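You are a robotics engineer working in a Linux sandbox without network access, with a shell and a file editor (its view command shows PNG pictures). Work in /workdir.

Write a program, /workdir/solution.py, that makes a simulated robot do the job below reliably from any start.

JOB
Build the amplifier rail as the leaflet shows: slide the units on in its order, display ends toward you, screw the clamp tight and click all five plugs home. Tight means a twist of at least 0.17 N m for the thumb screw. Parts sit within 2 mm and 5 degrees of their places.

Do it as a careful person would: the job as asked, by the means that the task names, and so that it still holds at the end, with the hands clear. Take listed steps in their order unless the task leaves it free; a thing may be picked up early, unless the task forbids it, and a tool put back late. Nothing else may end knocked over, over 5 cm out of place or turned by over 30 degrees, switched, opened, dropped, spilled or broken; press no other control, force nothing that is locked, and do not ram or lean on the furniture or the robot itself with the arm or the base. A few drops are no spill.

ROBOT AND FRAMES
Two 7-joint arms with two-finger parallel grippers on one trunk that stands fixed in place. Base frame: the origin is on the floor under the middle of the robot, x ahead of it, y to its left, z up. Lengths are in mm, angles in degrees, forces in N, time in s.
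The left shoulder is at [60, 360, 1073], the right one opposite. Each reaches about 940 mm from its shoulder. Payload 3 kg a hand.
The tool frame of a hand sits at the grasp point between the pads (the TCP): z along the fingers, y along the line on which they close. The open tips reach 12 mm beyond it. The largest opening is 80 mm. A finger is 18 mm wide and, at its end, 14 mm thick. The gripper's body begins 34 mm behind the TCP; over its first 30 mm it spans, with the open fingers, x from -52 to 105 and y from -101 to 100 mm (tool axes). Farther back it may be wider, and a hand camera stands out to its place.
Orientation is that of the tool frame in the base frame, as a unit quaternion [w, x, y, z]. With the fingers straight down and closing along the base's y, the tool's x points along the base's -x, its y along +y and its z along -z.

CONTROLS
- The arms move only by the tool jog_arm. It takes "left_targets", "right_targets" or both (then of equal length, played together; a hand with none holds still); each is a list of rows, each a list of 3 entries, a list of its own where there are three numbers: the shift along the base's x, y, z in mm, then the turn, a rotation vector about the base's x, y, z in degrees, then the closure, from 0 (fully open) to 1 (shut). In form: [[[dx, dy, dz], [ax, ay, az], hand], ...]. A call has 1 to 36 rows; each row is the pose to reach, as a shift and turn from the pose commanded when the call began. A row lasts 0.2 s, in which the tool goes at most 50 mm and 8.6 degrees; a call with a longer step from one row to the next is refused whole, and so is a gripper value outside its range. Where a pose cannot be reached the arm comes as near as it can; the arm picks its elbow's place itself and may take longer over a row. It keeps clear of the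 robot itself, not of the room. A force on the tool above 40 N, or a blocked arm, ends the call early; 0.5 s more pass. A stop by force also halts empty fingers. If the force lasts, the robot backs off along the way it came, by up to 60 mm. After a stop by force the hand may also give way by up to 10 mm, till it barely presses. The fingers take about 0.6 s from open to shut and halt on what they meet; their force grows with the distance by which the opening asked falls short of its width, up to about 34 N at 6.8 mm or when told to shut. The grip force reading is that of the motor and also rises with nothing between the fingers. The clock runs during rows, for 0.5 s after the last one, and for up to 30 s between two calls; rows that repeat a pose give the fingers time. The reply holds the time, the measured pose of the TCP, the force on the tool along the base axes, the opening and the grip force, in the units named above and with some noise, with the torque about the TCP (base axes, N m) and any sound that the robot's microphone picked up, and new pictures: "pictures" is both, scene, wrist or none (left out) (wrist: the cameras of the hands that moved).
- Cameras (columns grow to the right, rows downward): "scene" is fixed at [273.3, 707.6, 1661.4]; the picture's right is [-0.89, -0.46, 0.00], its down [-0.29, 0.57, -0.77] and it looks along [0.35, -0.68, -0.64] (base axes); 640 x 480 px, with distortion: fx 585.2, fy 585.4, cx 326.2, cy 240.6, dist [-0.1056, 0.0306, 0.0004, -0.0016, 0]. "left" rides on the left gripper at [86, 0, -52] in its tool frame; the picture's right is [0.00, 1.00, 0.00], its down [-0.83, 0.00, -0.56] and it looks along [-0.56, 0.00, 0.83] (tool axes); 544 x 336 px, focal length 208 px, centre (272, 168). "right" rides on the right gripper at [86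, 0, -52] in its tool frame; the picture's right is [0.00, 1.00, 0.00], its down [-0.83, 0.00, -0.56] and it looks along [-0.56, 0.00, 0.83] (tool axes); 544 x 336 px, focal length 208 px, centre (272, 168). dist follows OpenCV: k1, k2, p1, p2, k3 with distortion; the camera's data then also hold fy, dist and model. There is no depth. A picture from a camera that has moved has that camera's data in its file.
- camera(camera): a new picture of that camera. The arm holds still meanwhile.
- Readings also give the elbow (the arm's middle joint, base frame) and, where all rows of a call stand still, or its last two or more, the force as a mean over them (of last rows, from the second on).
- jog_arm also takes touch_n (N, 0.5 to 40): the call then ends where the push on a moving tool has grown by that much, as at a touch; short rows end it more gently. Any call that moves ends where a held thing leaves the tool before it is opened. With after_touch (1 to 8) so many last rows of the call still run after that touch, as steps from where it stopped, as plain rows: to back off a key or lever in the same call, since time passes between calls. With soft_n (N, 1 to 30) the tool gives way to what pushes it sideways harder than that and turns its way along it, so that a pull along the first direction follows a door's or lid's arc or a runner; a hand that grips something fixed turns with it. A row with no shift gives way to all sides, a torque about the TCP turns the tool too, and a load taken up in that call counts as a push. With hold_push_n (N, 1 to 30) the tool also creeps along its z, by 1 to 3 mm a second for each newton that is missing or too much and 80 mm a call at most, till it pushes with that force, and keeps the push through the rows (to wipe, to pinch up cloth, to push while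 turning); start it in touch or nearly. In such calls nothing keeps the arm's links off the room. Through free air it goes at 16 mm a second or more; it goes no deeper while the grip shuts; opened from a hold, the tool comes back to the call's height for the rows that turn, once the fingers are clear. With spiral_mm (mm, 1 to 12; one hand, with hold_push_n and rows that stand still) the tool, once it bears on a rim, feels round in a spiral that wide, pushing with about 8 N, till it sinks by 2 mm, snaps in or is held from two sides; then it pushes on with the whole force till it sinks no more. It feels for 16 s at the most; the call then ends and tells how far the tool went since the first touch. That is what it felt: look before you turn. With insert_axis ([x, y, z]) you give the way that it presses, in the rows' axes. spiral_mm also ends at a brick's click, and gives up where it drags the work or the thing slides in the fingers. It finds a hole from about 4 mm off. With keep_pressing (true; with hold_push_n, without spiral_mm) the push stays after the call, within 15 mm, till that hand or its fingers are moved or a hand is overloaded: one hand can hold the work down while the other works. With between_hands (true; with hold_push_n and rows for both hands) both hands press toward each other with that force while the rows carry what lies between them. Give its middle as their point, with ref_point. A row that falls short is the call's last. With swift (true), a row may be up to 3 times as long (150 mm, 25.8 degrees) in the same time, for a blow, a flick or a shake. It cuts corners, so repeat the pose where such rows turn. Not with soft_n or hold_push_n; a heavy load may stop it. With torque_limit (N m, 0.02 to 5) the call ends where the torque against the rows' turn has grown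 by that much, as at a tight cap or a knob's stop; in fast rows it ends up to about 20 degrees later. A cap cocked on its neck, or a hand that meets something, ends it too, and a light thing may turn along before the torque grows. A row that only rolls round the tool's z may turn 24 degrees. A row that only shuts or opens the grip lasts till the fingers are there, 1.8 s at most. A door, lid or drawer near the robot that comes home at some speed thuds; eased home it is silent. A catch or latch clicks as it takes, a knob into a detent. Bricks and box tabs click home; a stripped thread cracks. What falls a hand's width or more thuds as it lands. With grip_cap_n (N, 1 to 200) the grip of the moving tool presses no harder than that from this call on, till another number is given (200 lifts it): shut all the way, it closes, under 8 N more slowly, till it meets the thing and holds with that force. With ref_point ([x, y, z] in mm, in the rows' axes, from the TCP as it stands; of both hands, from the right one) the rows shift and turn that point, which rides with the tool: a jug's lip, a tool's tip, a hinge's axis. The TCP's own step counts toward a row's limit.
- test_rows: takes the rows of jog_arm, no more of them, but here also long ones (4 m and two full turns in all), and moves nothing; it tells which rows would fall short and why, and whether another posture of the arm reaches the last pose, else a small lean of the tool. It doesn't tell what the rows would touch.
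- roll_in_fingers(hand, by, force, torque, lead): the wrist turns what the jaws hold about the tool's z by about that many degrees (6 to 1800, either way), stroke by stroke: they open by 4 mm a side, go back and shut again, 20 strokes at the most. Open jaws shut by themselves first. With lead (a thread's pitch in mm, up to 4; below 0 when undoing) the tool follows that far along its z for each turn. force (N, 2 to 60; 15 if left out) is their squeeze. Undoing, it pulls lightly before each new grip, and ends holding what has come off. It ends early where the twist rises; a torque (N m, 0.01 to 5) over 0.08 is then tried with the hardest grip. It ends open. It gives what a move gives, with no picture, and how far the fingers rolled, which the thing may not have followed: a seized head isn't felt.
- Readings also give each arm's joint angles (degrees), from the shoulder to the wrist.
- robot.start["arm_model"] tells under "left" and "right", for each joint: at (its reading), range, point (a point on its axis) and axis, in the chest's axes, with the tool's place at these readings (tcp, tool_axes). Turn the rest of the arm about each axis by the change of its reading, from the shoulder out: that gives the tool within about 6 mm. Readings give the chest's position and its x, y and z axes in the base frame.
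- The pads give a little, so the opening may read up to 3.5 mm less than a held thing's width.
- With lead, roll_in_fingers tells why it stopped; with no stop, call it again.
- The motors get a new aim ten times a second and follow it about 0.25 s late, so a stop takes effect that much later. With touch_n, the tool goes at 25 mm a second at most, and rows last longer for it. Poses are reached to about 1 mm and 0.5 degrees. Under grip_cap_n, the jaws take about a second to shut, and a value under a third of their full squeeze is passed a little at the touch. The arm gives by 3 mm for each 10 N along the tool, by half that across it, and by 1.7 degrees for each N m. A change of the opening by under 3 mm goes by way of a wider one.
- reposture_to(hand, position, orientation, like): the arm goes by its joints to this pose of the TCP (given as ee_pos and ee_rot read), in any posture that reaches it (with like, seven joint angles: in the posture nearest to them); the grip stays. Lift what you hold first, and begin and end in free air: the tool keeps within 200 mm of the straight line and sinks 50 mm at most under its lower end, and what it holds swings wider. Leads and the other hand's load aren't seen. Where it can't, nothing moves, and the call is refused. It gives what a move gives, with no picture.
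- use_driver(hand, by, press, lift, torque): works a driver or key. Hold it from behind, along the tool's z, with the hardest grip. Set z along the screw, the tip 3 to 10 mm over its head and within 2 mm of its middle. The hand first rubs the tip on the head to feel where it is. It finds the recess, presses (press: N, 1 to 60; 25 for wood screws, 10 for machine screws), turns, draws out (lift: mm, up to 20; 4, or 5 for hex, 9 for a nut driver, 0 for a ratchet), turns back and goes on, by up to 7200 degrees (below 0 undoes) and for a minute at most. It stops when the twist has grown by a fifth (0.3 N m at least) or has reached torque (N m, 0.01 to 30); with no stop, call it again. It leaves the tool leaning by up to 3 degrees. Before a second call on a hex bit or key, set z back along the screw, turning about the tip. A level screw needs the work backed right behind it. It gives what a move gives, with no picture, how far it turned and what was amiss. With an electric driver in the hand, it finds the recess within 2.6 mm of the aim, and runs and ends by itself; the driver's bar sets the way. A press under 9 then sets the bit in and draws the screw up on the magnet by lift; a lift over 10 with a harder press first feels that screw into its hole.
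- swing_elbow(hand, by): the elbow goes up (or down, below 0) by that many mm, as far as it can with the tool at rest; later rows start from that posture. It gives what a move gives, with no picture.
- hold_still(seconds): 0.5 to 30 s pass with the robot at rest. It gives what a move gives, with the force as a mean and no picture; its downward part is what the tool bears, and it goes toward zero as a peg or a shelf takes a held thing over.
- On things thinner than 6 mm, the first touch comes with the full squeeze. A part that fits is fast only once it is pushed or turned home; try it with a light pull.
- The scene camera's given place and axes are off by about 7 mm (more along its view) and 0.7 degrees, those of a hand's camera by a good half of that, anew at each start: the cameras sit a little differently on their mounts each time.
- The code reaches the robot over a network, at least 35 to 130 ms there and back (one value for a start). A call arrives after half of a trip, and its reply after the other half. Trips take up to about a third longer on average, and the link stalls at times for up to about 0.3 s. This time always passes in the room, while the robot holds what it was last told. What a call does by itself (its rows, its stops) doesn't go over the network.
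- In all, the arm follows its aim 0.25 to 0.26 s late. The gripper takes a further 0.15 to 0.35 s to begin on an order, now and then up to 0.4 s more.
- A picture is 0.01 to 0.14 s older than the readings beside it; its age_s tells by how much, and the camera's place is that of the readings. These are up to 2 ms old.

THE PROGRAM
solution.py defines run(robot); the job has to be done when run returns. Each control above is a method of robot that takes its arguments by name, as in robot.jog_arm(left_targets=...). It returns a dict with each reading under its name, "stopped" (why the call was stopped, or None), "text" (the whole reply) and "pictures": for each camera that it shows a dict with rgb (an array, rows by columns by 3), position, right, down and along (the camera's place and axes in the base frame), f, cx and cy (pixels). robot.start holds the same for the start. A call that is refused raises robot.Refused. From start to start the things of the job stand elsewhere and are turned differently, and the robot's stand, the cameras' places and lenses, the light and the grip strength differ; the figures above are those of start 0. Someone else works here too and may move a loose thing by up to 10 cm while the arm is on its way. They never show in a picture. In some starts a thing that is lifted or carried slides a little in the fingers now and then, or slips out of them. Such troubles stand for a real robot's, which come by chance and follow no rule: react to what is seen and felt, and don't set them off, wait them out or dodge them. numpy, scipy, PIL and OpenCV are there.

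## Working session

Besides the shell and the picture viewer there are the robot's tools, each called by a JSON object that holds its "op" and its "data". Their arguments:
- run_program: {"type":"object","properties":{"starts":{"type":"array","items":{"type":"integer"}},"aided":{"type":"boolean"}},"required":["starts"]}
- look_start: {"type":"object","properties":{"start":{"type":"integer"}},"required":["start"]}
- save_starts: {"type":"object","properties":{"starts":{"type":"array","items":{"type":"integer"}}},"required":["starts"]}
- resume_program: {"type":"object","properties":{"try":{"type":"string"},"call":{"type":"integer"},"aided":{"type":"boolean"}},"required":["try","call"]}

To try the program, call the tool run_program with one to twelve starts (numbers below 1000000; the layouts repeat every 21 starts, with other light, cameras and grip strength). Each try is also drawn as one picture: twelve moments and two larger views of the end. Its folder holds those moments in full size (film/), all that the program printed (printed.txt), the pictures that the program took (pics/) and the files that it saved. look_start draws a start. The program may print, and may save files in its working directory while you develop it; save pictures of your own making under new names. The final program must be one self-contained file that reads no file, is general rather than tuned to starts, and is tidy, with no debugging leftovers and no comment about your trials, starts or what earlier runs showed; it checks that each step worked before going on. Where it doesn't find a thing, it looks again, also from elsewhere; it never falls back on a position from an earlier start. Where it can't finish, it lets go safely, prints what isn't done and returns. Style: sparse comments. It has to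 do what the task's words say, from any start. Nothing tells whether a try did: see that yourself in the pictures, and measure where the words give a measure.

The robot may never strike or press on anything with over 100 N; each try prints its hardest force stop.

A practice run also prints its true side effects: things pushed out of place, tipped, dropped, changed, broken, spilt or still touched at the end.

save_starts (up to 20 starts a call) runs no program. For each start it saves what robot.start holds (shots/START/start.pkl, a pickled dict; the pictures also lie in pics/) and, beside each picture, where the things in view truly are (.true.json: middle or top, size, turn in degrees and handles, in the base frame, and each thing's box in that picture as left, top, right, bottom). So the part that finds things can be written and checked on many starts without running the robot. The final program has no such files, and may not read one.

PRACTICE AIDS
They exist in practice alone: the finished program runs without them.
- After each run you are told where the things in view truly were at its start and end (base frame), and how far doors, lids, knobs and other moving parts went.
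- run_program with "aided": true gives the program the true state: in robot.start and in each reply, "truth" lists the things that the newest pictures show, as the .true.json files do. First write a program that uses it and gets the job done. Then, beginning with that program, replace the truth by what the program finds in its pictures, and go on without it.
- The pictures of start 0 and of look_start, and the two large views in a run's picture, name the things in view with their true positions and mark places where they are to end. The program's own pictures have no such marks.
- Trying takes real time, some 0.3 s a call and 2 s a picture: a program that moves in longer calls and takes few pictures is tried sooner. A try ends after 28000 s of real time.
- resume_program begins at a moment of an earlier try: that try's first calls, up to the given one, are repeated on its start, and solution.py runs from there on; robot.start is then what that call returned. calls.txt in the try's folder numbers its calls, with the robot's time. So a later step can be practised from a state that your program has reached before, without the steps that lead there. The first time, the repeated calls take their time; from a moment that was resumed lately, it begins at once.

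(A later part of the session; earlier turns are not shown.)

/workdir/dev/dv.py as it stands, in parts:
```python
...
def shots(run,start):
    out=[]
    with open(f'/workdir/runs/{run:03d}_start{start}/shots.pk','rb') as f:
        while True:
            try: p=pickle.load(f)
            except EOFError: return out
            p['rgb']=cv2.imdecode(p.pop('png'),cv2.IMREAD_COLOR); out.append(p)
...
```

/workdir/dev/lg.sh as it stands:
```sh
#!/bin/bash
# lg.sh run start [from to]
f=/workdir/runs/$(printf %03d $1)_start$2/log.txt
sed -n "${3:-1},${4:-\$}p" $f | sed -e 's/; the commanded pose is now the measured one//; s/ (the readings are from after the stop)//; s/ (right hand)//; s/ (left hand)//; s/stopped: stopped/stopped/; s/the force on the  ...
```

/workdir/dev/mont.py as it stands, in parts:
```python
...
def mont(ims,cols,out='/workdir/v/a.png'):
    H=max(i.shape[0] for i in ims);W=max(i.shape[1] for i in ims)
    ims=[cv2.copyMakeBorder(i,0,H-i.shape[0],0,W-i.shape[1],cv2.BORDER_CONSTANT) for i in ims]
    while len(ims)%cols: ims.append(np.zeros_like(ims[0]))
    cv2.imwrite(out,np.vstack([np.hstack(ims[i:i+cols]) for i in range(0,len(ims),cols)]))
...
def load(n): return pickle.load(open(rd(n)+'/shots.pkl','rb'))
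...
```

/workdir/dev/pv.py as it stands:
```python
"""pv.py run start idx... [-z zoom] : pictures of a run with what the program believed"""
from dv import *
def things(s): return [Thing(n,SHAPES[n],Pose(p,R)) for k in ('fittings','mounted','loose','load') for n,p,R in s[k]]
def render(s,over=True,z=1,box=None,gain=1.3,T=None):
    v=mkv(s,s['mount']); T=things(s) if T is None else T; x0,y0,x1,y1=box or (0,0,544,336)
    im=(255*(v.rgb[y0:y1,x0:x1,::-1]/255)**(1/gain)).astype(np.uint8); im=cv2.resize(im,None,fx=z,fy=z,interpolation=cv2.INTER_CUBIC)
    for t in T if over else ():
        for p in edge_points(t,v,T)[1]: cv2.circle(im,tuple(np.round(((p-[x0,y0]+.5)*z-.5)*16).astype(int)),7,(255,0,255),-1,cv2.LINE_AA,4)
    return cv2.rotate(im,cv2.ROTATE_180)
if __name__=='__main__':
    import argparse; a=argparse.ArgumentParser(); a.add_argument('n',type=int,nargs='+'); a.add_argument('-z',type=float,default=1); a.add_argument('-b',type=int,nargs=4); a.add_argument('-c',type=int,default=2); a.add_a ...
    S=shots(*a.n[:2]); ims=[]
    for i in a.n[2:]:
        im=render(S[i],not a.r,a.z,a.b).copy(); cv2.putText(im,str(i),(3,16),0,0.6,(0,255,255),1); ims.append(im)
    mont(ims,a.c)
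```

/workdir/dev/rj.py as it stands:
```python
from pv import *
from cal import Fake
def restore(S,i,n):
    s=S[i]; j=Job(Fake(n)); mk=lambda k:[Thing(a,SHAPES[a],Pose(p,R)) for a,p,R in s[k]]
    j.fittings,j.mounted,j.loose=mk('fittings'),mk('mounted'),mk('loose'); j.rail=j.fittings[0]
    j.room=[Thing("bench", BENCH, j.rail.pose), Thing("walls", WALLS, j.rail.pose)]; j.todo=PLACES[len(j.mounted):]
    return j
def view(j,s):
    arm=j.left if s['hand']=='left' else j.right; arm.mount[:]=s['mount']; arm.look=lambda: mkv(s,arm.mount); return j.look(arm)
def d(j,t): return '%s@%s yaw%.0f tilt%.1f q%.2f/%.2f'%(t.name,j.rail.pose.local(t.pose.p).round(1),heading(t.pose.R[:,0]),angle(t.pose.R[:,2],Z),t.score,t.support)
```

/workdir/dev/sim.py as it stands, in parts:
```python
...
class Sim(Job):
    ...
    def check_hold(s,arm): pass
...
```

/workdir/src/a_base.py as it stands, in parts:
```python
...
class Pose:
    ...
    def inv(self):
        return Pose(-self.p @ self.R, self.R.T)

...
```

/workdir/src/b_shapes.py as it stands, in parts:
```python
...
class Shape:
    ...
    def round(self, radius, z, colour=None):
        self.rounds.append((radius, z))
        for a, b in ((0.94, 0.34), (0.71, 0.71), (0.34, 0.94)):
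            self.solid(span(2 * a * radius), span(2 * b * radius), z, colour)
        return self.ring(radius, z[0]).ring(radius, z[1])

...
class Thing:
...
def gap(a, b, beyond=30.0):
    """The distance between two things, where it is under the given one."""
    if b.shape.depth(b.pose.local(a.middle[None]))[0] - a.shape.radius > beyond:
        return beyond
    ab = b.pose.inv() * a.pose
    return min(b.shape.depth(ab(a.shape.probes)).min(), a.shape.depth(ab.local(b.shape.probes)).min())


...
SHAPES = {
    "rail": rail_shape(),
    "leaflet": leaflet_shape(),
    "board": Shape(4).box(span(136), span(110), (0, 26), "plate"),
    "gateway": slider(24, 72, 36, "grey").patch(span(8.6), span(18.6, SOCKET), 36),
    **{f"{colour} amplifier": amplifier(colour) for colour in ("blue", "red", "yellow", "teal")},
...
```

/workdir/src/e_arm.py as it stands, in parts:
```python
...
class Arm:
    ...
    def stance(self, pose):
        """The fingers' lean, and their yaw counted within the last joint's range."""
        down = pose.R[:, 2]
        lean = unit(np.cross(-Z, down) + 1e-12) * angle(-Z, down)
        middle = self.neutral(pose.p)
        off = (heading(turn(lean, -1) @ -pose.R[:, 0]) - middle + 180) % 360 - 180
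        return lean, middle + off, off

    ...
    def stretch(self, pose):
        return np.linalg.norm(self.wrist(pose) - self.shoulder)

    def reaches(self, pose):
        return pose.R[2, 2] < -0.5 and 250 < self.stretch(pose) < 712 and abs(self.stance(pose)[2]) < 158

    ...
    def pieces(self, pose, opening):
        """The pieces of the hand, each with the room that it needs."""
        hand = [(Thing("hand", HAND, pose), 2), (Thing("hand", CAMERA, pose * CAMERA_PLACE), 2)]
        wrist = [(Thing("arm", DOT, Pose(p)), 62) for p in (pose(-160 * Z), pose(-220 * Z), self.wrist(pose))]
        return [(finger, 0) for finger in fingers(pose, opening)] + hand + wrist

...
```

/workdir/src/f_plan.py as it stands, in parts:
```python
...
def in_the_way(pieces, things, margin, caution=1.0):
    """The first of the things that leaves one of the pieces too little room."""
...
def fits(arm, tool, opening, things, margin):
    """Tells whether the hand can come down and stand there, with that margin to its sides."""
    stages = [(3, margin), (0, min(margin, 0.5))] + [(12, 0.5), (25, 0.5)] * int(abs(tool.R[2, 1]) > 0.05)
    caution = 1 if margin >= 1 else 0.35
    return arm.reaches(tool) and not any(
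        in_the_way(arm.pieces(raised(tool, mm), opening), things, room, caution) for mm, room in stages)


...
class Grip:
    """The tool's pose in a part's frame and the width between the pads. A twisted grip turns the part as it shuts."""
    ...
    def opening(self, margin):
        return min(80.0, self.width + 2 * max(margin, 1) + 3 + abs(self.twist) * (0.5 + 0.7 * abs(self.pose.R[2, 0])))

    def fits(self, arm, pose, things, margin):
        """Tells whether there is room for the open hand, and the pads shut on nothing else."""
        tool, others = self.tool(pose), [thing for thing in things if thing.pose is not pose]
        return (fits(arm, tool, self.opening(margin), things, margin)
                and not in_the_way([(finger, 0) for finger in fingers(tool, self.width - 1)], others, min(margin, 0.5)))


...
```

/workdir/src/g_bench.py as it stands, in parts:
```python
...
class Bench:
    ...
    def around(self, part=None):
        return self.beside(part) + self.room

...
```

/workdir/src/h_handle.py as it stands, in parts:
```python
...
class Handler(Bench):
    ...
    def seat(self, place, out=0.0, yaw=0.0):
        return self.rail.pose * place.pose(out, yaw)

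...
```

```bash
cd /workdir && F='rail@|leaflet@|board@|pic [0-9]+$|= None $|take_stock|^ \[|views_of|= \[view|tuck|elbow \[' ; awk '/slide_on end unit/{f=1} /slide_on clamp/{f=0} f' /tmp/l56 | grep -v -E "$F" | grep -v -E "^ (white|green|clamp|screw)" | cut -c1-165 | head -64
```

```text
 673 slide_on end unit on the rail
 673 hover right end unit@[439.4 0.9 18.1] yaw143 tilt0 q0.71/0.56 grip[5. 0. 27.] z[0. 0. -1.] w72 3
 682 seen end unit@[439.9 0.4 18.1] yaw142 tilt0 q0.76/0.55
 682 = [end unit@[439.9 0.4 18.1] yaw142 tilt0 q0.76/0.55, view] 1s
 682 grasp right end unit@[439.9 0.4 18.1] yaw142 tilt0 q0.71/0.56 grip[5. 0. 27.] z[0. 0. -1.] w72
 692 = None w 71.9 F [-0.2 -0.5 0.5] 0s
 696 > r [437.7 -5.7 132.6] load [441.1 -1.5 106.6] F [-0.3 -1.1 -0.1] w 0.0 elbow 314.0 | stopped in row 3: the held thing left the tool
 696 !! stopped in row 3: the held thing left the tool
 696 recover stopped in row 3: the held thing left the tool
 end unit@[451. 12.6 6.1] yaw6 tilt90 q0.82/0.68 missing [] mounts [1.79 2.76 2.1 -0.32 0.58 -0.1] [0.19 2.5 3.57 0.29 -0.1 0.51] 1s
 714 slide_on end unit on the rail
 714 plan_shift end unit@[451. 12.6 6.1] yaw6 tilt90 q0.82/0.68 3
 714 = [right, grip[7.3 0. 18.] z[-1. -0. -0.] w36, pose[438.5 -1.2 6.]] 2s
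 714 hover right end unit@[451. 12.6 6.1] yaw6 tilt90 q0.82/0.68 grip[7.3 0. 18.] z[-1. -0. -0.] w36 3
 723 seen end unit@[451.4 12.5 6.1] yaw16 tilt90 q0.73/0.63
 723 = [end unit@[451.4 12.5 6.1] yaw16 tilt90 q0.73/0.63, view] 0s
 723 grasp right end unit@[451.4 12.5 6.1] yaw16 tilt90 q0.82/0.68 grip[7.3 0. 18.] z[-1. -0. -0.] w36
 733 !! the end unit is not between the fingers
 733 !! the end unit is not between the fingers
 733 recover the end unit is not between the fingers
 end unit@[449.1 9.4 6.1] yaw-6 tilt90 q0.85/0.65 missing [] mounts [1.79 2.76 2.1 -0.32 0.58 -0.1] [0.19 2.5 3.57 0.29 -0.1 0.51] 1s
 746 slide_on end unit on the rail
 746 plan_shift end unit@[449.1 9.4 6.1] yaw-6 tilt90 q0.85/0.65 3
 746 = [right, grip[7.3 0. 18.] z[-1. -0. -0.] w36, pose[438.5 -1.2 6.]] 2s
 746 hover right end unit@[449.1 9.4 6.1] yaw-6 tilt90 q0.85/0.65 grip[7.3 0. 18.] z[-1. -0. -0.] w36 3
 760 seen end unit@[449.7 9.3 6.1] yaw-7 tilt90 q0.73/0.63
 760 = [end unit@[449.7 9.3 6.1] yaw-7 tilt90 q0.73/0.63, view] 1s
 760 grasp right end unit@[449.7 9.3 6.1] yaw-7 tilt90 q0.85/0.65 grip[7.3 0. 18.] z[-1. -0. -0.] w36
 770 !! the end unit is not between the fingers
 770 !! the end unit is not between the fingers
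 770 recover the end unit is not between the fingers
 end unit@[448.2 7.3 6.1] yaw110 tilt90 q0.83/0.67 missing [] mounts [1.79 2.76 2.1 -0.32 0.58 -0.1] [0.19 2.5 3.57 0.29 -0.1 0.51] 1s
 784 slide_on end unit on the rail
 784 plan_shift end unit@[448.2 7.3 6.1] yaw110 tilt90 q0.83/0.67 3
 784 = [right, grip[7.3 0. 18.] z[-1. -0. -0.] w36, pose[438.5 -1.2 6.]] 2s
 784 hover right end unit@[448.2 7.3 6.1] yaw110 tilt90 q0.83/0.67 grip[7.3 0. 18.] z[-1. -0. -0.] w36 3
 797 seen end unit@[448.1 7.7 6.1] yaw18 tilt90 q0.69/0.60
 797 = [end unit@[448.1 7.7 6.1] yaw18 tilt90 q0.69/0.60, view] 1s
 797 grasp right end unit@[448.1 7.7 6.1] yaw18 tilt90 q0.83/0.67 grip[7.3 0. 18.] z[-1. -0. -0.] w36
 806 !! the end unit is not between the fingers
 806 !! the end unit is not between the fingers
 806 recover the end unit is not between the fingers
 end unit@[446.2 5.2 6.1] yaw90 tilt90 q0.71/0.65 missing [] mounts [1.79 2.76 2.1 -0.32 0.58 -0.1] [0.19 2.5 3.57 0.29 -0.1 0.51] 1s
 end unit@[446.2 5.2 6.1] yaw90 tilt90 q0.71/0.65 missing [] mounts [1.79 2.76 2.1 -0.32 0.58 -0.1] [0.19 2.5 3.57 0.29 -0.1 0.51] 1s
 875 slide_on end unit on the rail
 875 plan_shift end unit@[446.2 5.2 6.1] yaw90 tilt90 q0.71/0.65 3
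 875 = [right, grip[7.3 -0. 18.] z[-1. 0. -0.] w72, pose[438.5 -1.2 6.]] 1s
 875 hover right end unit@[446.2 5.2 6.1] yaw90 tilt90 q0.71/0.65 grip[7.3 -0. 18.] z[-1. 0. -0.] w72 3
 890 seen end unit@[446.1 5.5 6.1] yaw51 tilt90 q0.63/0.67
 890 = [end unit@[446.1 5.5 6.1] yaw51 tilt90 q0.63/0.67, view] 1s
 890 grasp right end unit@[446.1 5.5 6.1] yaw51 tilt90 q0.71/0.65 grip[7.3 -0. 18.] z[-1. 0. -0.] w72
 900 = None w 71.2 F [0.1 -0.6 0.3] 0s
 902 put_down right pose[438.5 -1.2 6.]
 911 = view end unit@[450.8 -12.7 34.1] yaw20 tilt89 q0.71/0.55 grip[7.6 1.4 17.5] z[-1. -0.01 -0.03] w72 w 71.2 1s
 916 > r [448.1 -16. 14.] load [438. -1.7 6.3] F [0.3 0.1 1.5] w 71.2 elbow 302.0 | stopped in row 7: touch
 920 plan_shift end unit@[449.6 -15.5 6.] yaw-140 tilt90 q0.00/0.00 3
 920 = [right, grip[14.4 0. 24.2] z[-0.82 -0. -0.57] w72, pose[450. -15. -0.]] 0s
 920 hover right end unit@[449.6 -15.5 6.] yaw-140 tilt90 q0.00/0.00 grip[14.4 0. 24.2] z[-0.82 -0. -0.57] w72 3
 929 seen end unit@[448.6 -15.3 6.] yaw-121 tilt90 q0.67/0.51
 929 = [end unit@[448.6 -15.3 6.] yaw-121 tilt90 q0.67/0.51, view] 1s
 929 grasp right end unit@[448.6 -15.3 6.] yaw-121 tilt90 q0.00/0.00 grip[14.4 0. 24.2] z[-0.82 -0. -0.57] w72
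 939 = None w 71.4 F [-0.3 0.5 0.2] 0s
 940 put_down right pose[450. -15. -0.]
 949 = view end unit@[450.8 -13.6 47.6] yaw80 tilt0 q0.00/0.64 grip[14.7 1.3 24.4] z[-0.81 0. -0.58] w72 w 71.4 1s
```

```bash
cd /workdir && F='rail@|leaflet@|board@|pic [0-9]+$|= None $|take_stock|^ \[|views_of|= \[view|tuck|elbow \[' ; sed -n '151,215p' /tmp/l56 | grep -v -E "$F" | grep -v -E "^ (white|green|clamp|screw|[a-z]* amplifier|end unit)" | cut -c1-165 | head -22; echo ...; sed -n '622,675p' /tmp/l56 | grep -v -E "$F" | cut -c1-165
```

```text
 326 !! the gateway sticks on the rail
 326 recover the gateway sticks on the rail
 329 put_away right
 341 > r [179.5 -151.1 27.] load [179.2 -150.1 -0.2] F [-0.4 0.3 0.1] w 71.9 elbow 248.5 | stopped in row 8: touch
 345 slide_on gateway on the rail
 345 hover right gateway@[179.2 -150.1 18.1] yaw-120 tilt0 q0.00/0.00 grip[0. 0. 27.] z[0. 0. -1.] w72 3
 350 seen gateway@[180.2 -150.7 18.1] yaw-120 tilt0 q0.51/0.68
 350 = [gateway@[180.2 -150.7 18.1] yaw-120 tilt0 q0.51/0.68, view] 0s
 350 grasp right gateway@[180.2 -150.7 18.1] yaw-120 tilt0 q0.00/0.00 grip[0. 0. 27.] z[0. 0. -1.] w72
 360 = None w 71.9 F [0.2 -0.9 -0.1] 0s
 368 = view gateway@[146.6 -1.1 54.4] yaw-90 tilt0 q0.00/0.76 grip[0.6 -0.8 27.9] z[0. 0.01 -1.] w72 w 71.9 1s
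 368 = None [774.92 -37.96 740.] -89.96 0s
 368 set_on gateway on the rail 0
 375 > r [145.2 -0.9 42.2] load [144.9 -0.1 14.3] F [1.1 1.3 0.3] w 71.9 elbow 249.3 | stopped in row 13: touch
 376 slide gateway on the rail
 388 > r [12.1 0.4 42.2] load [11.7 1.2 14.3] F [0.1 -0.6 0.] w 71.9 elbow 196.1 | stopped in row 21: touch
 391 confirm gateway on the rail
 391 = None [775.45 -37.58 740.] -89.88 0s
 391 seen_in gateway on the rail [view]
 391 = gateway@[12.5 -0.3 32.6] yaw-89 tilt0 q0.48/0.81 0s
 391 = 0.0 0s
 391 slide_on blue amplifier on the rail
...
 1497 over_hole white plug in the yellow amplifier 0
 1502 = view white plug@[54.1 22.7 68.3] yaw-90 tilt0 q0.00/0.58 grip[-4.7 -0.9 23.] z[-0.02 0. -1.] w18 w 17.5 1s
 1502 = None [774.86 -37.46 740.] -89.60 0s
 1506 = None load [54.2 24.1 52.4] 1s
 1513 > r [50.3 23.4 65.1] load [54.9 24.4 42.1] F [-1.5 -0.3 17.5] w 17.5 elbow 234.1 | heard: snap
 1519 confirm white plug in the yellow amplifier
 1519 = None [774.97 -37.41 740.] -89.59 0s
 1519 seen_in white plug in the yellow amplifier [view]
 1519 = white plug@[54.5 23. 54.2] yaw-89 tilt0 q0.40/0.78 0s
 1519 = 0.0 0s
 1519 plug_in white plug in the red amplifier
 1519 hover right white plug@[-156.8 -112.4 38.] yaw80 tilt0 q0.00/0.00 grip[5. 0. 23.3] z[0. 0. -1.] w18 3
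 1522 !! the arm fell short
 1522 !! the arm fell short
 1522 recover the arm fell short
 1522 plug_in white plug in the red amplifier
 1522 hover right white plug@[-156.8 -112.4 38.] yaw80 tilt0 q0.00/0.00 grip[5. 0. 23.3] z[0. 0. -1.] w18 3
 1525 seen white plug@[-155.7 -112.9 38.] yaw81 tilt0 q0.35/0.77
 1525 = [white plug@[-155.7 -112.9 38.] yaw81 tilt0 q0.35/0.77, view] 0s
 1525 grasp right white plug@[-155.7 -112.9 38.] yaw81 tilt0 q0.00/0.00 grip[5. 0. 23.3] z[0. 0. -1.] w18
 1535 = None w 17.2 F [0.4 0.7 0.5] 0s
 1543 = view white plug@[44.8 27.2 86.1] yaw90 tilt1 q0.00/0.58 grip[4.6 0.8 24.] z[-0. 0. -1.] w18 w 17.2 1s
 1543 = None [774.88 -37.37 740.] -89.59 0s
 1543 over_hole white plug in the red amplifier 180
 1548 = view white plug@[43.9 22.7 67.9] yaw91 tilt1 q0.00/0.57 grip[4.6 0.9 24.1] z[0.02 0. -1.] w18 w 17.3 1s
 1548 = None [774.92 -37.44 740.] -89.54 0s
 1552 = None load [41.7 24. 53.2] 1s
 1560 > r [38.4 24.1 66.6] load [43.2 25.2 42.5] F [-3.8 -4.1 16.9] w 17.3 elbow 222.0 | heard: snap
 1565 confirm white plug in the red amplifier
 1565 = None [775.05 -37.55 739.99] -89.56 0s
 1565 seen_in white plug in the red amplifier [view]
 1565 = white plug@[42.5 23.4 54.5] yaw-89 tilt1 q0.33/0.73 0s
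 1565 = 0.0 0s
 1565 plug_in white plug in the blue amplifier
 1565 hover right white plug@[-224.6 -170.8 13.] yaw112 tilt1 q0.40/0.60 grip[5. 0. 23.3] z[0. 0. -1.] w18 3
 1572 seen white plug@[-223.4 -170.2 12.9] yaw113 tilt1 q0.30/0.60
 1572 = [white plug@[-223.4 -170.2 12.9] yaw113 tilt1 q0.30/0.60, view] 1s
 1572 grasp right white plug@[-223.4 -170.2 12.9] yaw113 tilt1 q0.40/0.60 grip[5. 0. 23.3] z[0. 0. -1.] w18
 1581 = None w 17.3 F [-0.4 0.5 -0.4] 0s
 1590 = view white plug@[31. 22.3 84.1] yaw91 tilt2 q0.40/0.49 grip[4.8 0.5 22.7] z[-0.04 0. -1.] w18 w 17.3 0s
 1590 = None [775.04 -37.39 739.99] -89.57 0s
 1590 !! the white plug has slid in the fingers
 1590 recover the white plug has slid in the fingers
 1594 put_away right
 1605 > r [25.1 -149.7 23.4] load [29.9 -150.1 0.7] F [0.2 0.6 -0.5] w 17.3 elbow 223.8 | stopped in row 7: touch
 1609 plug_in white plug in the blue amplifier
```

```bash
cd /workdir && F='rail@|leaflet@|board@|= None $|take_stock|^ \[|views_of|= \[view|tuck|elbow \[' ; W=200 dev/lg.sh 29 63 | awk '/plug_in white plug in the blue/{f=1} /plug_in green/{f=0} f' | grep -v -E "$F" | cut -c1-165 | head -64
```

```text
 1102 plug_in white plug in the blue amplifier
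 1102 plan_shift white plug@[-215.4 86.1 12.] yaw-119 tilt0 q0.52/0.62 3
 1102 = [left, grip[0. -0. 19.] z[0. 0. -1.] w10, pose[-180. -150. -0.]] 0s
 1102 hover left white plug@[-215.4 86.1 12.] yaw-119 tilt0 q0.52/0.62 grip[0. -0. 19.] z[0. 0. -1.] w10 3
 1113 pic 78
 1113 seen white plug@[-216.2 85.7 12.] yaw-121 tilt0 q0.74/0.65
 1113 = [white plug@[-216.2 85.7 12.] yaw-121 tilt0 q0.74/0.65, view] 1s
 1113 grasp left white plug@[-216.2 85.7 12.] yaw-121 tilt0 q0.52/0.62 grip[0. -0. 19.] z[0. 0. -1.] w10
 1122 = None w 9.7 F [-0.4 0.5 0.4] 0s
 1123 put_down left pose[-180. -150. -0.]
 1131 pic 79
 1131 = view white plug@[-178.7 -149.1 40.2] yaw-160 tilt0 q0.52/0.65 grip[1. 1.1 19.9] z[-0. -0. -1.] w10 w 9.7 1s
 1136 > l [-179. -150.2 20.2] load [-180.4 -149.6 0.3] F [-0.4 -0.3 -0.8] w 9.7 elbow -171.3 | stopped in row 8: touch
 1140 hover right white plug@[-180.3 -149.6 12.] yaw-160 tilt0 q0.00/0.00 grip[-5. 0. 23.3] z[0. 0. -1.] w18 3
 1150 pic 80
 1150 seen white plug@[-180.1 -150.3 12.] yaw-159 tilt0 q0.45/0.52
 1150 = [white plug@[-180.1 -150.3 12.] yaw-159 tilt0 q0.45/0.52, view] 1s
 1150 grasp right white plug@[-180.1 -150.3 12.] yaw-159 tilt0 q0.00/0.00 grip[-5. 0. 23.3] z[0. 0. -1.] w18
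 1159 = None w 17.3 F [-0.6 0.4 -0.7] 0s
 1166 pic 81
 1166 = view white plug@[29.1 20.3 84.3] yaw-90 tilt1 q0.00/0.57 grip[-6. 0.1 21.8] z[-0.01 -0. -1.] w18 w 17.3 1s
 1166 = None [724.38 -37.45 740.] -89.86 0s
 1166 over_hole white plug in the blue amplifier 0
 1171 pic 82
 1171 = view white plug@[35.2 22.2 72.1] yaw-90 tilt30 q0.00/0.73 grip[-5.9 0.2 22.6] z[-0.51 -0. -0.86] w18 w 17.3 0s
 1171 = None [724.35 -37.13 740.] -89.88 0s
 1175 = None load [30. 22.9 52.5] 1s
 1177 > r [23.9 23.5 74.8] load [30. 23.4 52.3] F [-0.2 -0.3 2.3] w 17.3 elbow 324.0 | stopped in row 8: touch
 1177 feel_in 18
 1184 > r [17.2 21.5 69.4] load [23.2 21.3 46.8] F [-0.2 0.9 1.5] w 17.3 elbow 324.2 | the right tool went since the first touch: [-2.2, 6.6, -5.2] stopped in row 3:
 1189 resists
 1190 > r [17.4 22.9 69.4] load [23.4 22.8 46.8] F [-0.4 1.6 4.1] w 17.3 elbow 325.5 | stopped in row 2: touch
 1194 > r [17.5 23.4 69.4] load [23.4 23.3 46.8] F [-0.6 0.1 3.3] w 17.3 elbow 323.7 | stopped in row 15: touch
 1195 = True 0s
 1199 confirm white plug in the blue amplifier
 1199 pic 83
 1199 = None [724.31 -36.69 740.] -89.88 0s
 1199 seen_in white plug in the blue amplifier [view]
 1199 = white plug@[30.3 23.1 62.] yaw-90 tilt0 q0.22/0.44 0s
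 1202 pic 84
 1205 pic 85
 1212 pic 86
 1212 = None [724.59 -37.62 740.01] -89.87 0s
 1212 seen_in white plug in the blue amplifier [view, view, view]
 1212 = white plug@[30.4 22.9 53.5] yaw-89 tilt1 q0.18/0.30 0s
 1212 !! the white plug in the blue amplifier is not in its place
 1212 !! the white plug in the blue amplifier is not in its place
 1212 recover the white plug in the blue amplifier is not in its place
 1214 pic 87
 1218 pic 88
 1222 pic 89
 green plug@[-60.2 -150.6 12.] yaw100 tilt0 q0.00/0.00
 white plug@[38.4 -36.3 5.9] yaw93 tilt93 q0.28/0.63 missing [] mounts [0.42 3.15 2.6 -0.14 -0.09 -0.42] [3.84 1.01 -5.88 -0.09 -0.21 -0.18] 8s
 1222 seen_in white plug in the blue amplifier [view, view, view]
 1222 = white plug@[30.1 22.9 57.] yaw-90 tilt0 q0.14/0.26 0s
 1222 plug_in white plug in the blue amplifier
 1222 plan_shift white plug@[38.4 -36.3 5.9] yaw93 tilt93 q0.28/0.63 3
 1222 plan_shift white plug@[38.4 -36.3 5.9] yaw93 tilt93 q0.28/0.63 1.5
 1222 plan_shift white plug@[38.4 -36.3 5.9] yaw93 tilt93 q0.28/0.63 0.5
 1222 plan_shift white plug@[38.4 -36.3 5.9] yaw93 tilt93 q0.28/0.63 1.5
 1222 plan_shift white plug@[38.4 -36.3 5.9] yaw93 tilt93 q0.28/0.63 0.5
 1222 blockers white plug@[38.4 -36.3 5.9] yaw93 tilt93 q0.28/0.63
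 1222 = [] 1s
 1222 !! the white plug cannot be gripped where it lies
```

```bash
cd /workdir/dev; python - <<'E'
from rj import *
S=shots(29,63); ims=[]
for i in (81,82,83):
    s=S[i]; ims.append(render(s,False,3,(212,120,332,250)).copy())
for i in (81,82,83):
    s=S[i]; ims.append(render(s,True,3,(212,120,332,250)).copy())
mont(ims,3)
E
```

```text
(no output)
```

View /workdir/v/a.png

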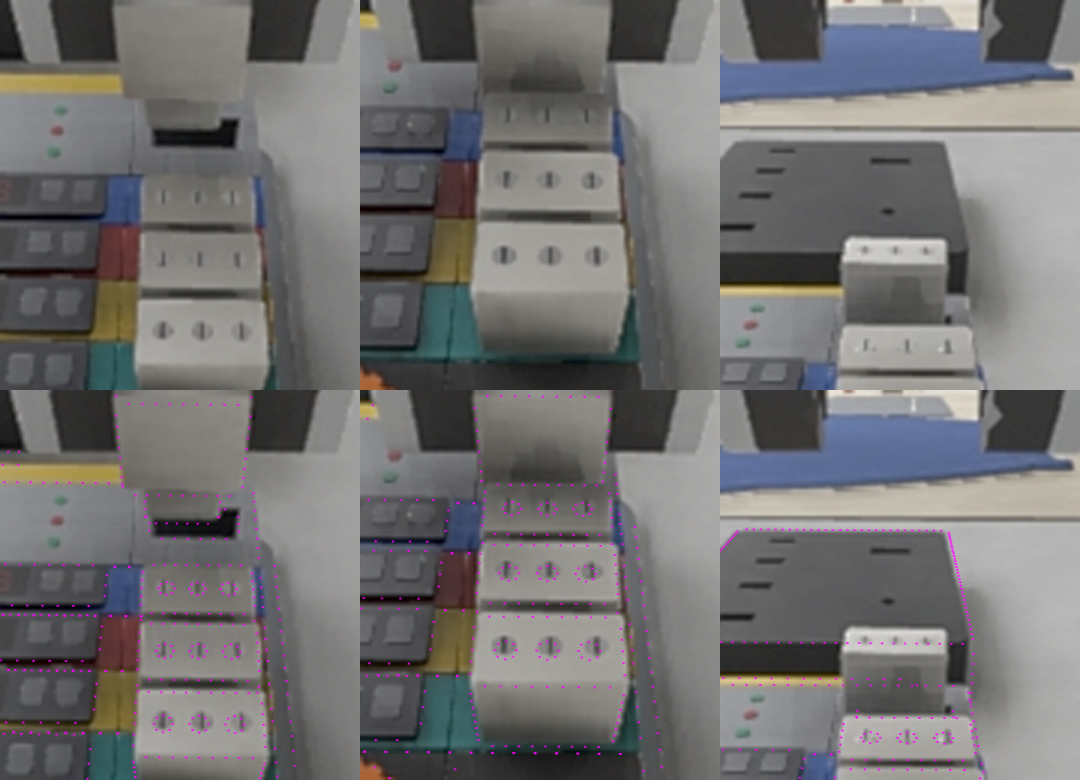

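```bash
cd /workdir/dev; export OMP_NUM_THREADS=1 OPENBLAS_NUM_THREADS=1; python - <<'E'
from rj import *
S=shots(29,56)
for i,s in enumerate(S):
  if s['name']=='check_hold' and len(s['mounted'])==11:
    j=restore(S,i,56); arm=j.right
    arm.mount[:]=s['mount']; arm.look=lambda: mkv(s,arm.mount); arm.pose=arm.aim=Pose(s['tcp'],s['R']); n,p,R=s['load'][0]
    arm.load=Thing(n,SHAPES[n],Pose(p,R)); arm.hold=Grip(arm.load.pose.inv()*arm.pose,18); arm.opening=s['opening']; arm.closure=1
    j.check_hold(arm); place=j.todo[0]
    for yaw in (0,180):
        pose=j.seat(place,0,yaw); tool=pose*arm.hold.pose
        if abs(arm.stance(tool)[2])<120:
            b=in_the_way(arm.pieces(tool,arm.hold.opening(-1.5)),j.around(),-1.5,0.35)
            print(i,yaw,arm.hold.fits(arm,pose,j.around(),-1.5),arm.reaches(tool),round(arm.stretch(tool)),b and b.name,[round(gap(f,b),1) for f,_ in arm.pieces(tool,23)] if b else '')
E
grep -n -B3 -A1 "fell short" ../runs/029_start56/log.txt | head -8 | cut -c1-200; grep -c ELBOW ../runs/029_*/log.txt; cat sim.py | head -120
```

```text
118 180 False False 713 None 
120 180 True True 711 None 
121 180 True True 706 None 
683-  1519      = 0.0  0s
684-  1519  plug_in white plug in the red amplifier
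685-  1519    hover right white plug@[-156.8 -112.4   38. ] yaw80 tilt0 q0.00/0.00 grip[ 5.   0.  23.3] z[ 0.  0. -1.] w18 3
686:  1522      !! the arm fell short
687:  1522    !! the arm fell short
688:  1522  recover the arm fell short
689-  1522  plug_in white plug in the red amplifier
../runs/029_start53/log.txt:1
../runs/029_start56/log.txt:3
../runs/029_start58/log.txt:0
../runs/029_start60/log.txt:0
../runs/029_start63/log.txt:0
../runs/029_start75/log.txt:2
"""whole job on the kinematic stand-in, with perception replaced by the truth: sim.py layout[:seed] ..."""
from kin import *
import time
NOM={0:(725,-37),1:(725,-37),2:(775,-37),3:(725,-87),4:(775,-37),5:(725,-87),6:(725,-37),7:(725,-37),8:(775,-37),9:(725,-137),10:(725,-87),11:(775,-137),12:(725,-87),13:(725,-137),14:(775,-37),15:(725,-87),16:(775,-87),17:(775,-37),18:(775,-87),19:(725,-137)}
LEAF={1:(38,130,-1),3:(74,115,1),4:(131,81,-5),5:(21,133,-1),6:(106,129,-1),8:(88,127,3),9:(126,126,3),10:(96,137,-2),16:(85,106,0)}
NAMES={'amplifier plug':'white plug','end clamp':'clamp','end unit':'end unit','gateway unit':'gateway','terminal plug':'green plug','thumb screw':'screw','plug board':'board'}
def lying(name,xy,R,z=TABLE): 
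    sh=SHAPES[name]; return Thing(name,sh,Pose(np.r_[xy,z+drop(sh,R)]-R@sh.middle,R))
def world(n,rng):
    rail=Thing('rail',RAIL,Pose([*NOM[n],740],turn(Z,-90))); amps=list(rng.permutation([k for k in SHAPES if 'amplifier' in k])); out=[]; board=lying('board',(715,104),turn(Z,-100))
    for t in truthlib.truth(n):
        if t['name'] not in NAMES and t['name']!='rail amplifier': continue
        name=str(amps.pop()) if t['name']=='rail amplifier' else NAMES[t['name']]
        R=turn(Z,t['yaw'])
        if name=='screw': R=turn(Z,t['yaw']-90)@rests(name)[0]
        elif t['tilt']>45: R=turn(Z,227 if n==16 else rng.uniform(0,360))@(turn(Y,90) if t['centre'][2]%746%740<8 else turn(X,90))
        th=lying(name,t['centre'][:2],R)
        if name=='board': board=th; continue
        if name!='screw' and t['tilt']<45: th.pose.p[2]=t['foot_top_z'][0]
        elif name!='screw': th.pose.p[2]+=t['centre'][2]-th.middle[2]
        out.append(th)
    R=rail.pose.R@turn(Z,rng.uniform(-7,7))@rests('leaflet')[0]
    leaf=lying('leaflet',rail.pose([rng.uniform(20,135),rng.uniform(205,220),0])[:2],R)
    if n in LEAF: leaf.pose=rail.pose*Pose([*LEAF[n][:2],0],turn(Z,LEAF[n][2])@rests('leaflet')[0])
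    return rail,leaf,board,out
class Sim(Job):
    def __init__(s,n,seed):
        s.rng=np.random.default_rng(seed*100+n); s.seed=seed; super().__init__(Kin(n)); s.w=world(n,s.rng); s.out=[]; s.longest=0; s.t=time.time(); s.worst=99
        s.robot.watch=s.watch
        for a in (s.left,s.right): a.holding=(lambda a: lambda: bool(a.load))(a)
    def watch(s,k,q,p):
        s.longest=max(s.longest,time.time()-s.t)
        if s.room and s.robot.calls%2:
            a=getattr(s,k); m=min(t.shape.depth(t.pose.local([b.pose.p]))[0]-r for b,r in a.links(q) for t in s.room[1:]+[s.w[1]]); s.worst=min(s.worst,m)
        s.t=time.time()
    def d(s,t): return '%s%s/%.0f'%(t.name[:3],s.rail.pose.local(t.middle).round().astype(int).tolist(),askew(t.name,t.pose.R))
    def look(s,arm): return None
    def align(s,v): pass
    def check_hold(s,arm): pass
    def survey(s,j):
        s.travel(s.left,s.left.home)
        for x,y,yaw in ((600,-220,0),(690,-70,-70),(690,-180,80)): s.look_from(s.right,Pose([x,y,TABLE+165],pointing(yaw)))
        rail,leaf,board,parts=s.w; s.rail,s.fittings,s.right.home=rail,[rail],rail.pose*Pose([350,-90,190],pointing(90)); s.room=[Thing("bench",BENCH,rail.pose),Thing("walls",WALLS,rail.pose)]
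        n=len(s.tour(s.right)),len(s.tour(s.left)); s.fittings+=[leaf,board]; s.loose=parts
        if n!=(7,6): s.out.append('TOUR %s'%(n,))
        for p in parts:
            if clearance(p,s.beside(p))<-3: s.out.append('(overlap %s)'%s.d(p))
        if s.seed>=10:
            for p in s.rng.choice(parts,3,replace=False):
                for _ in range(100):
                    t=lying(p.name,p.middle[:2]+s.rng.uniform(-70,70,2),turn(Z,s.rng.uniform(0,360))@(rests(p.name)[s.rng.integers(len(rests(p.name)))]))
                    l=rail.pose.local(t.middle)
                    if min(gap(t,o) for o in s.beside(p))>1 and -300<l[0]<560 and -190<l[1]<150: p.pose=t.pose; break
    def hover(s,arm,part,grip,margin):
        tool=grip.tool(part.pose); s.travel(arm,raised(tool,HOVER),onward=[tool],opening=grip.opening(margin))
    def pick(s,arm,part,grip,margin):
        s.out.append('%s %s m%s lean%.0f'%(arm.side[0],s.d(part),margin,angle((part.pose*grip.pose).R[:,2],-Z))+(' tw%d'%grip.twist if grip.twist else ''))
        s.hover(arm,part,grip,margin); s.grasp(arm,part,grip); arm.opening=s.robot.w[arm.side]=grip.width; arm.closure=1-grip.width/80; arm.go(arm.aim.moved(15*Z))
    def put_down(s,arm,pose):
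        super().put_down(arm,pose); s.loose[-1].pose=pose; s.out[-1]='SHIFT '+s.out[-1]+'->'+s.d(s.loose[-1])
    def confirm(s,place,out=0): return 0.
    def set_on(s,place,yaw): s.right.settle(s.seat(place,place.length,yaw)*s.right.hold.pose)
    def slide(s,place): s.right.go(s.right.aim.moved(-place.length*s.rail.pose.R[:,0]))
    def plug_in(s,place):
        yaw,_=s.take(place); s.right.go(s.seat(place,0,yaw)*s.right.hold.pose); s.let_go(s.right)
    def stand_screw(s,place):
        yaw,_=s.take(place); s.right.go(s.seat(place,6,yaw)*s.right.hold.pose); s.let_go(s.right)
    def insist(s,step,tries):
        for attempt in range(3):
            try: return step(0)
            except Trouble as e:
                s.out.append('!!%s'%e)
                for a in (s.left,s.right):
                    if a.load: s.put_away(a)
                if 'gripped' in str(e): break
        s.out.append('FAIL'); s.loose=[p for p in s.loose if [p]!=s.candidates(s.todo[0])[:1]]
if __name__=='__main__':
  for a in sys.argv[1:]:
    n,seed=(list(map(int,a.split(':')))+[0])[:2]; j=Sim(n,seed); t0=time.time(); j.build(); j.leave()
    print(a,'%.0fs longest %.0fs sim %.0fs tucks %d links %.0f |'%(time.time()-t0,j.longest,j.robot.clock,j.robot.tucks,j.worst),' | '.join(o for o in j.out if not (o.startswith('r ') and ' m3 ' in o)),flush=True)
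```

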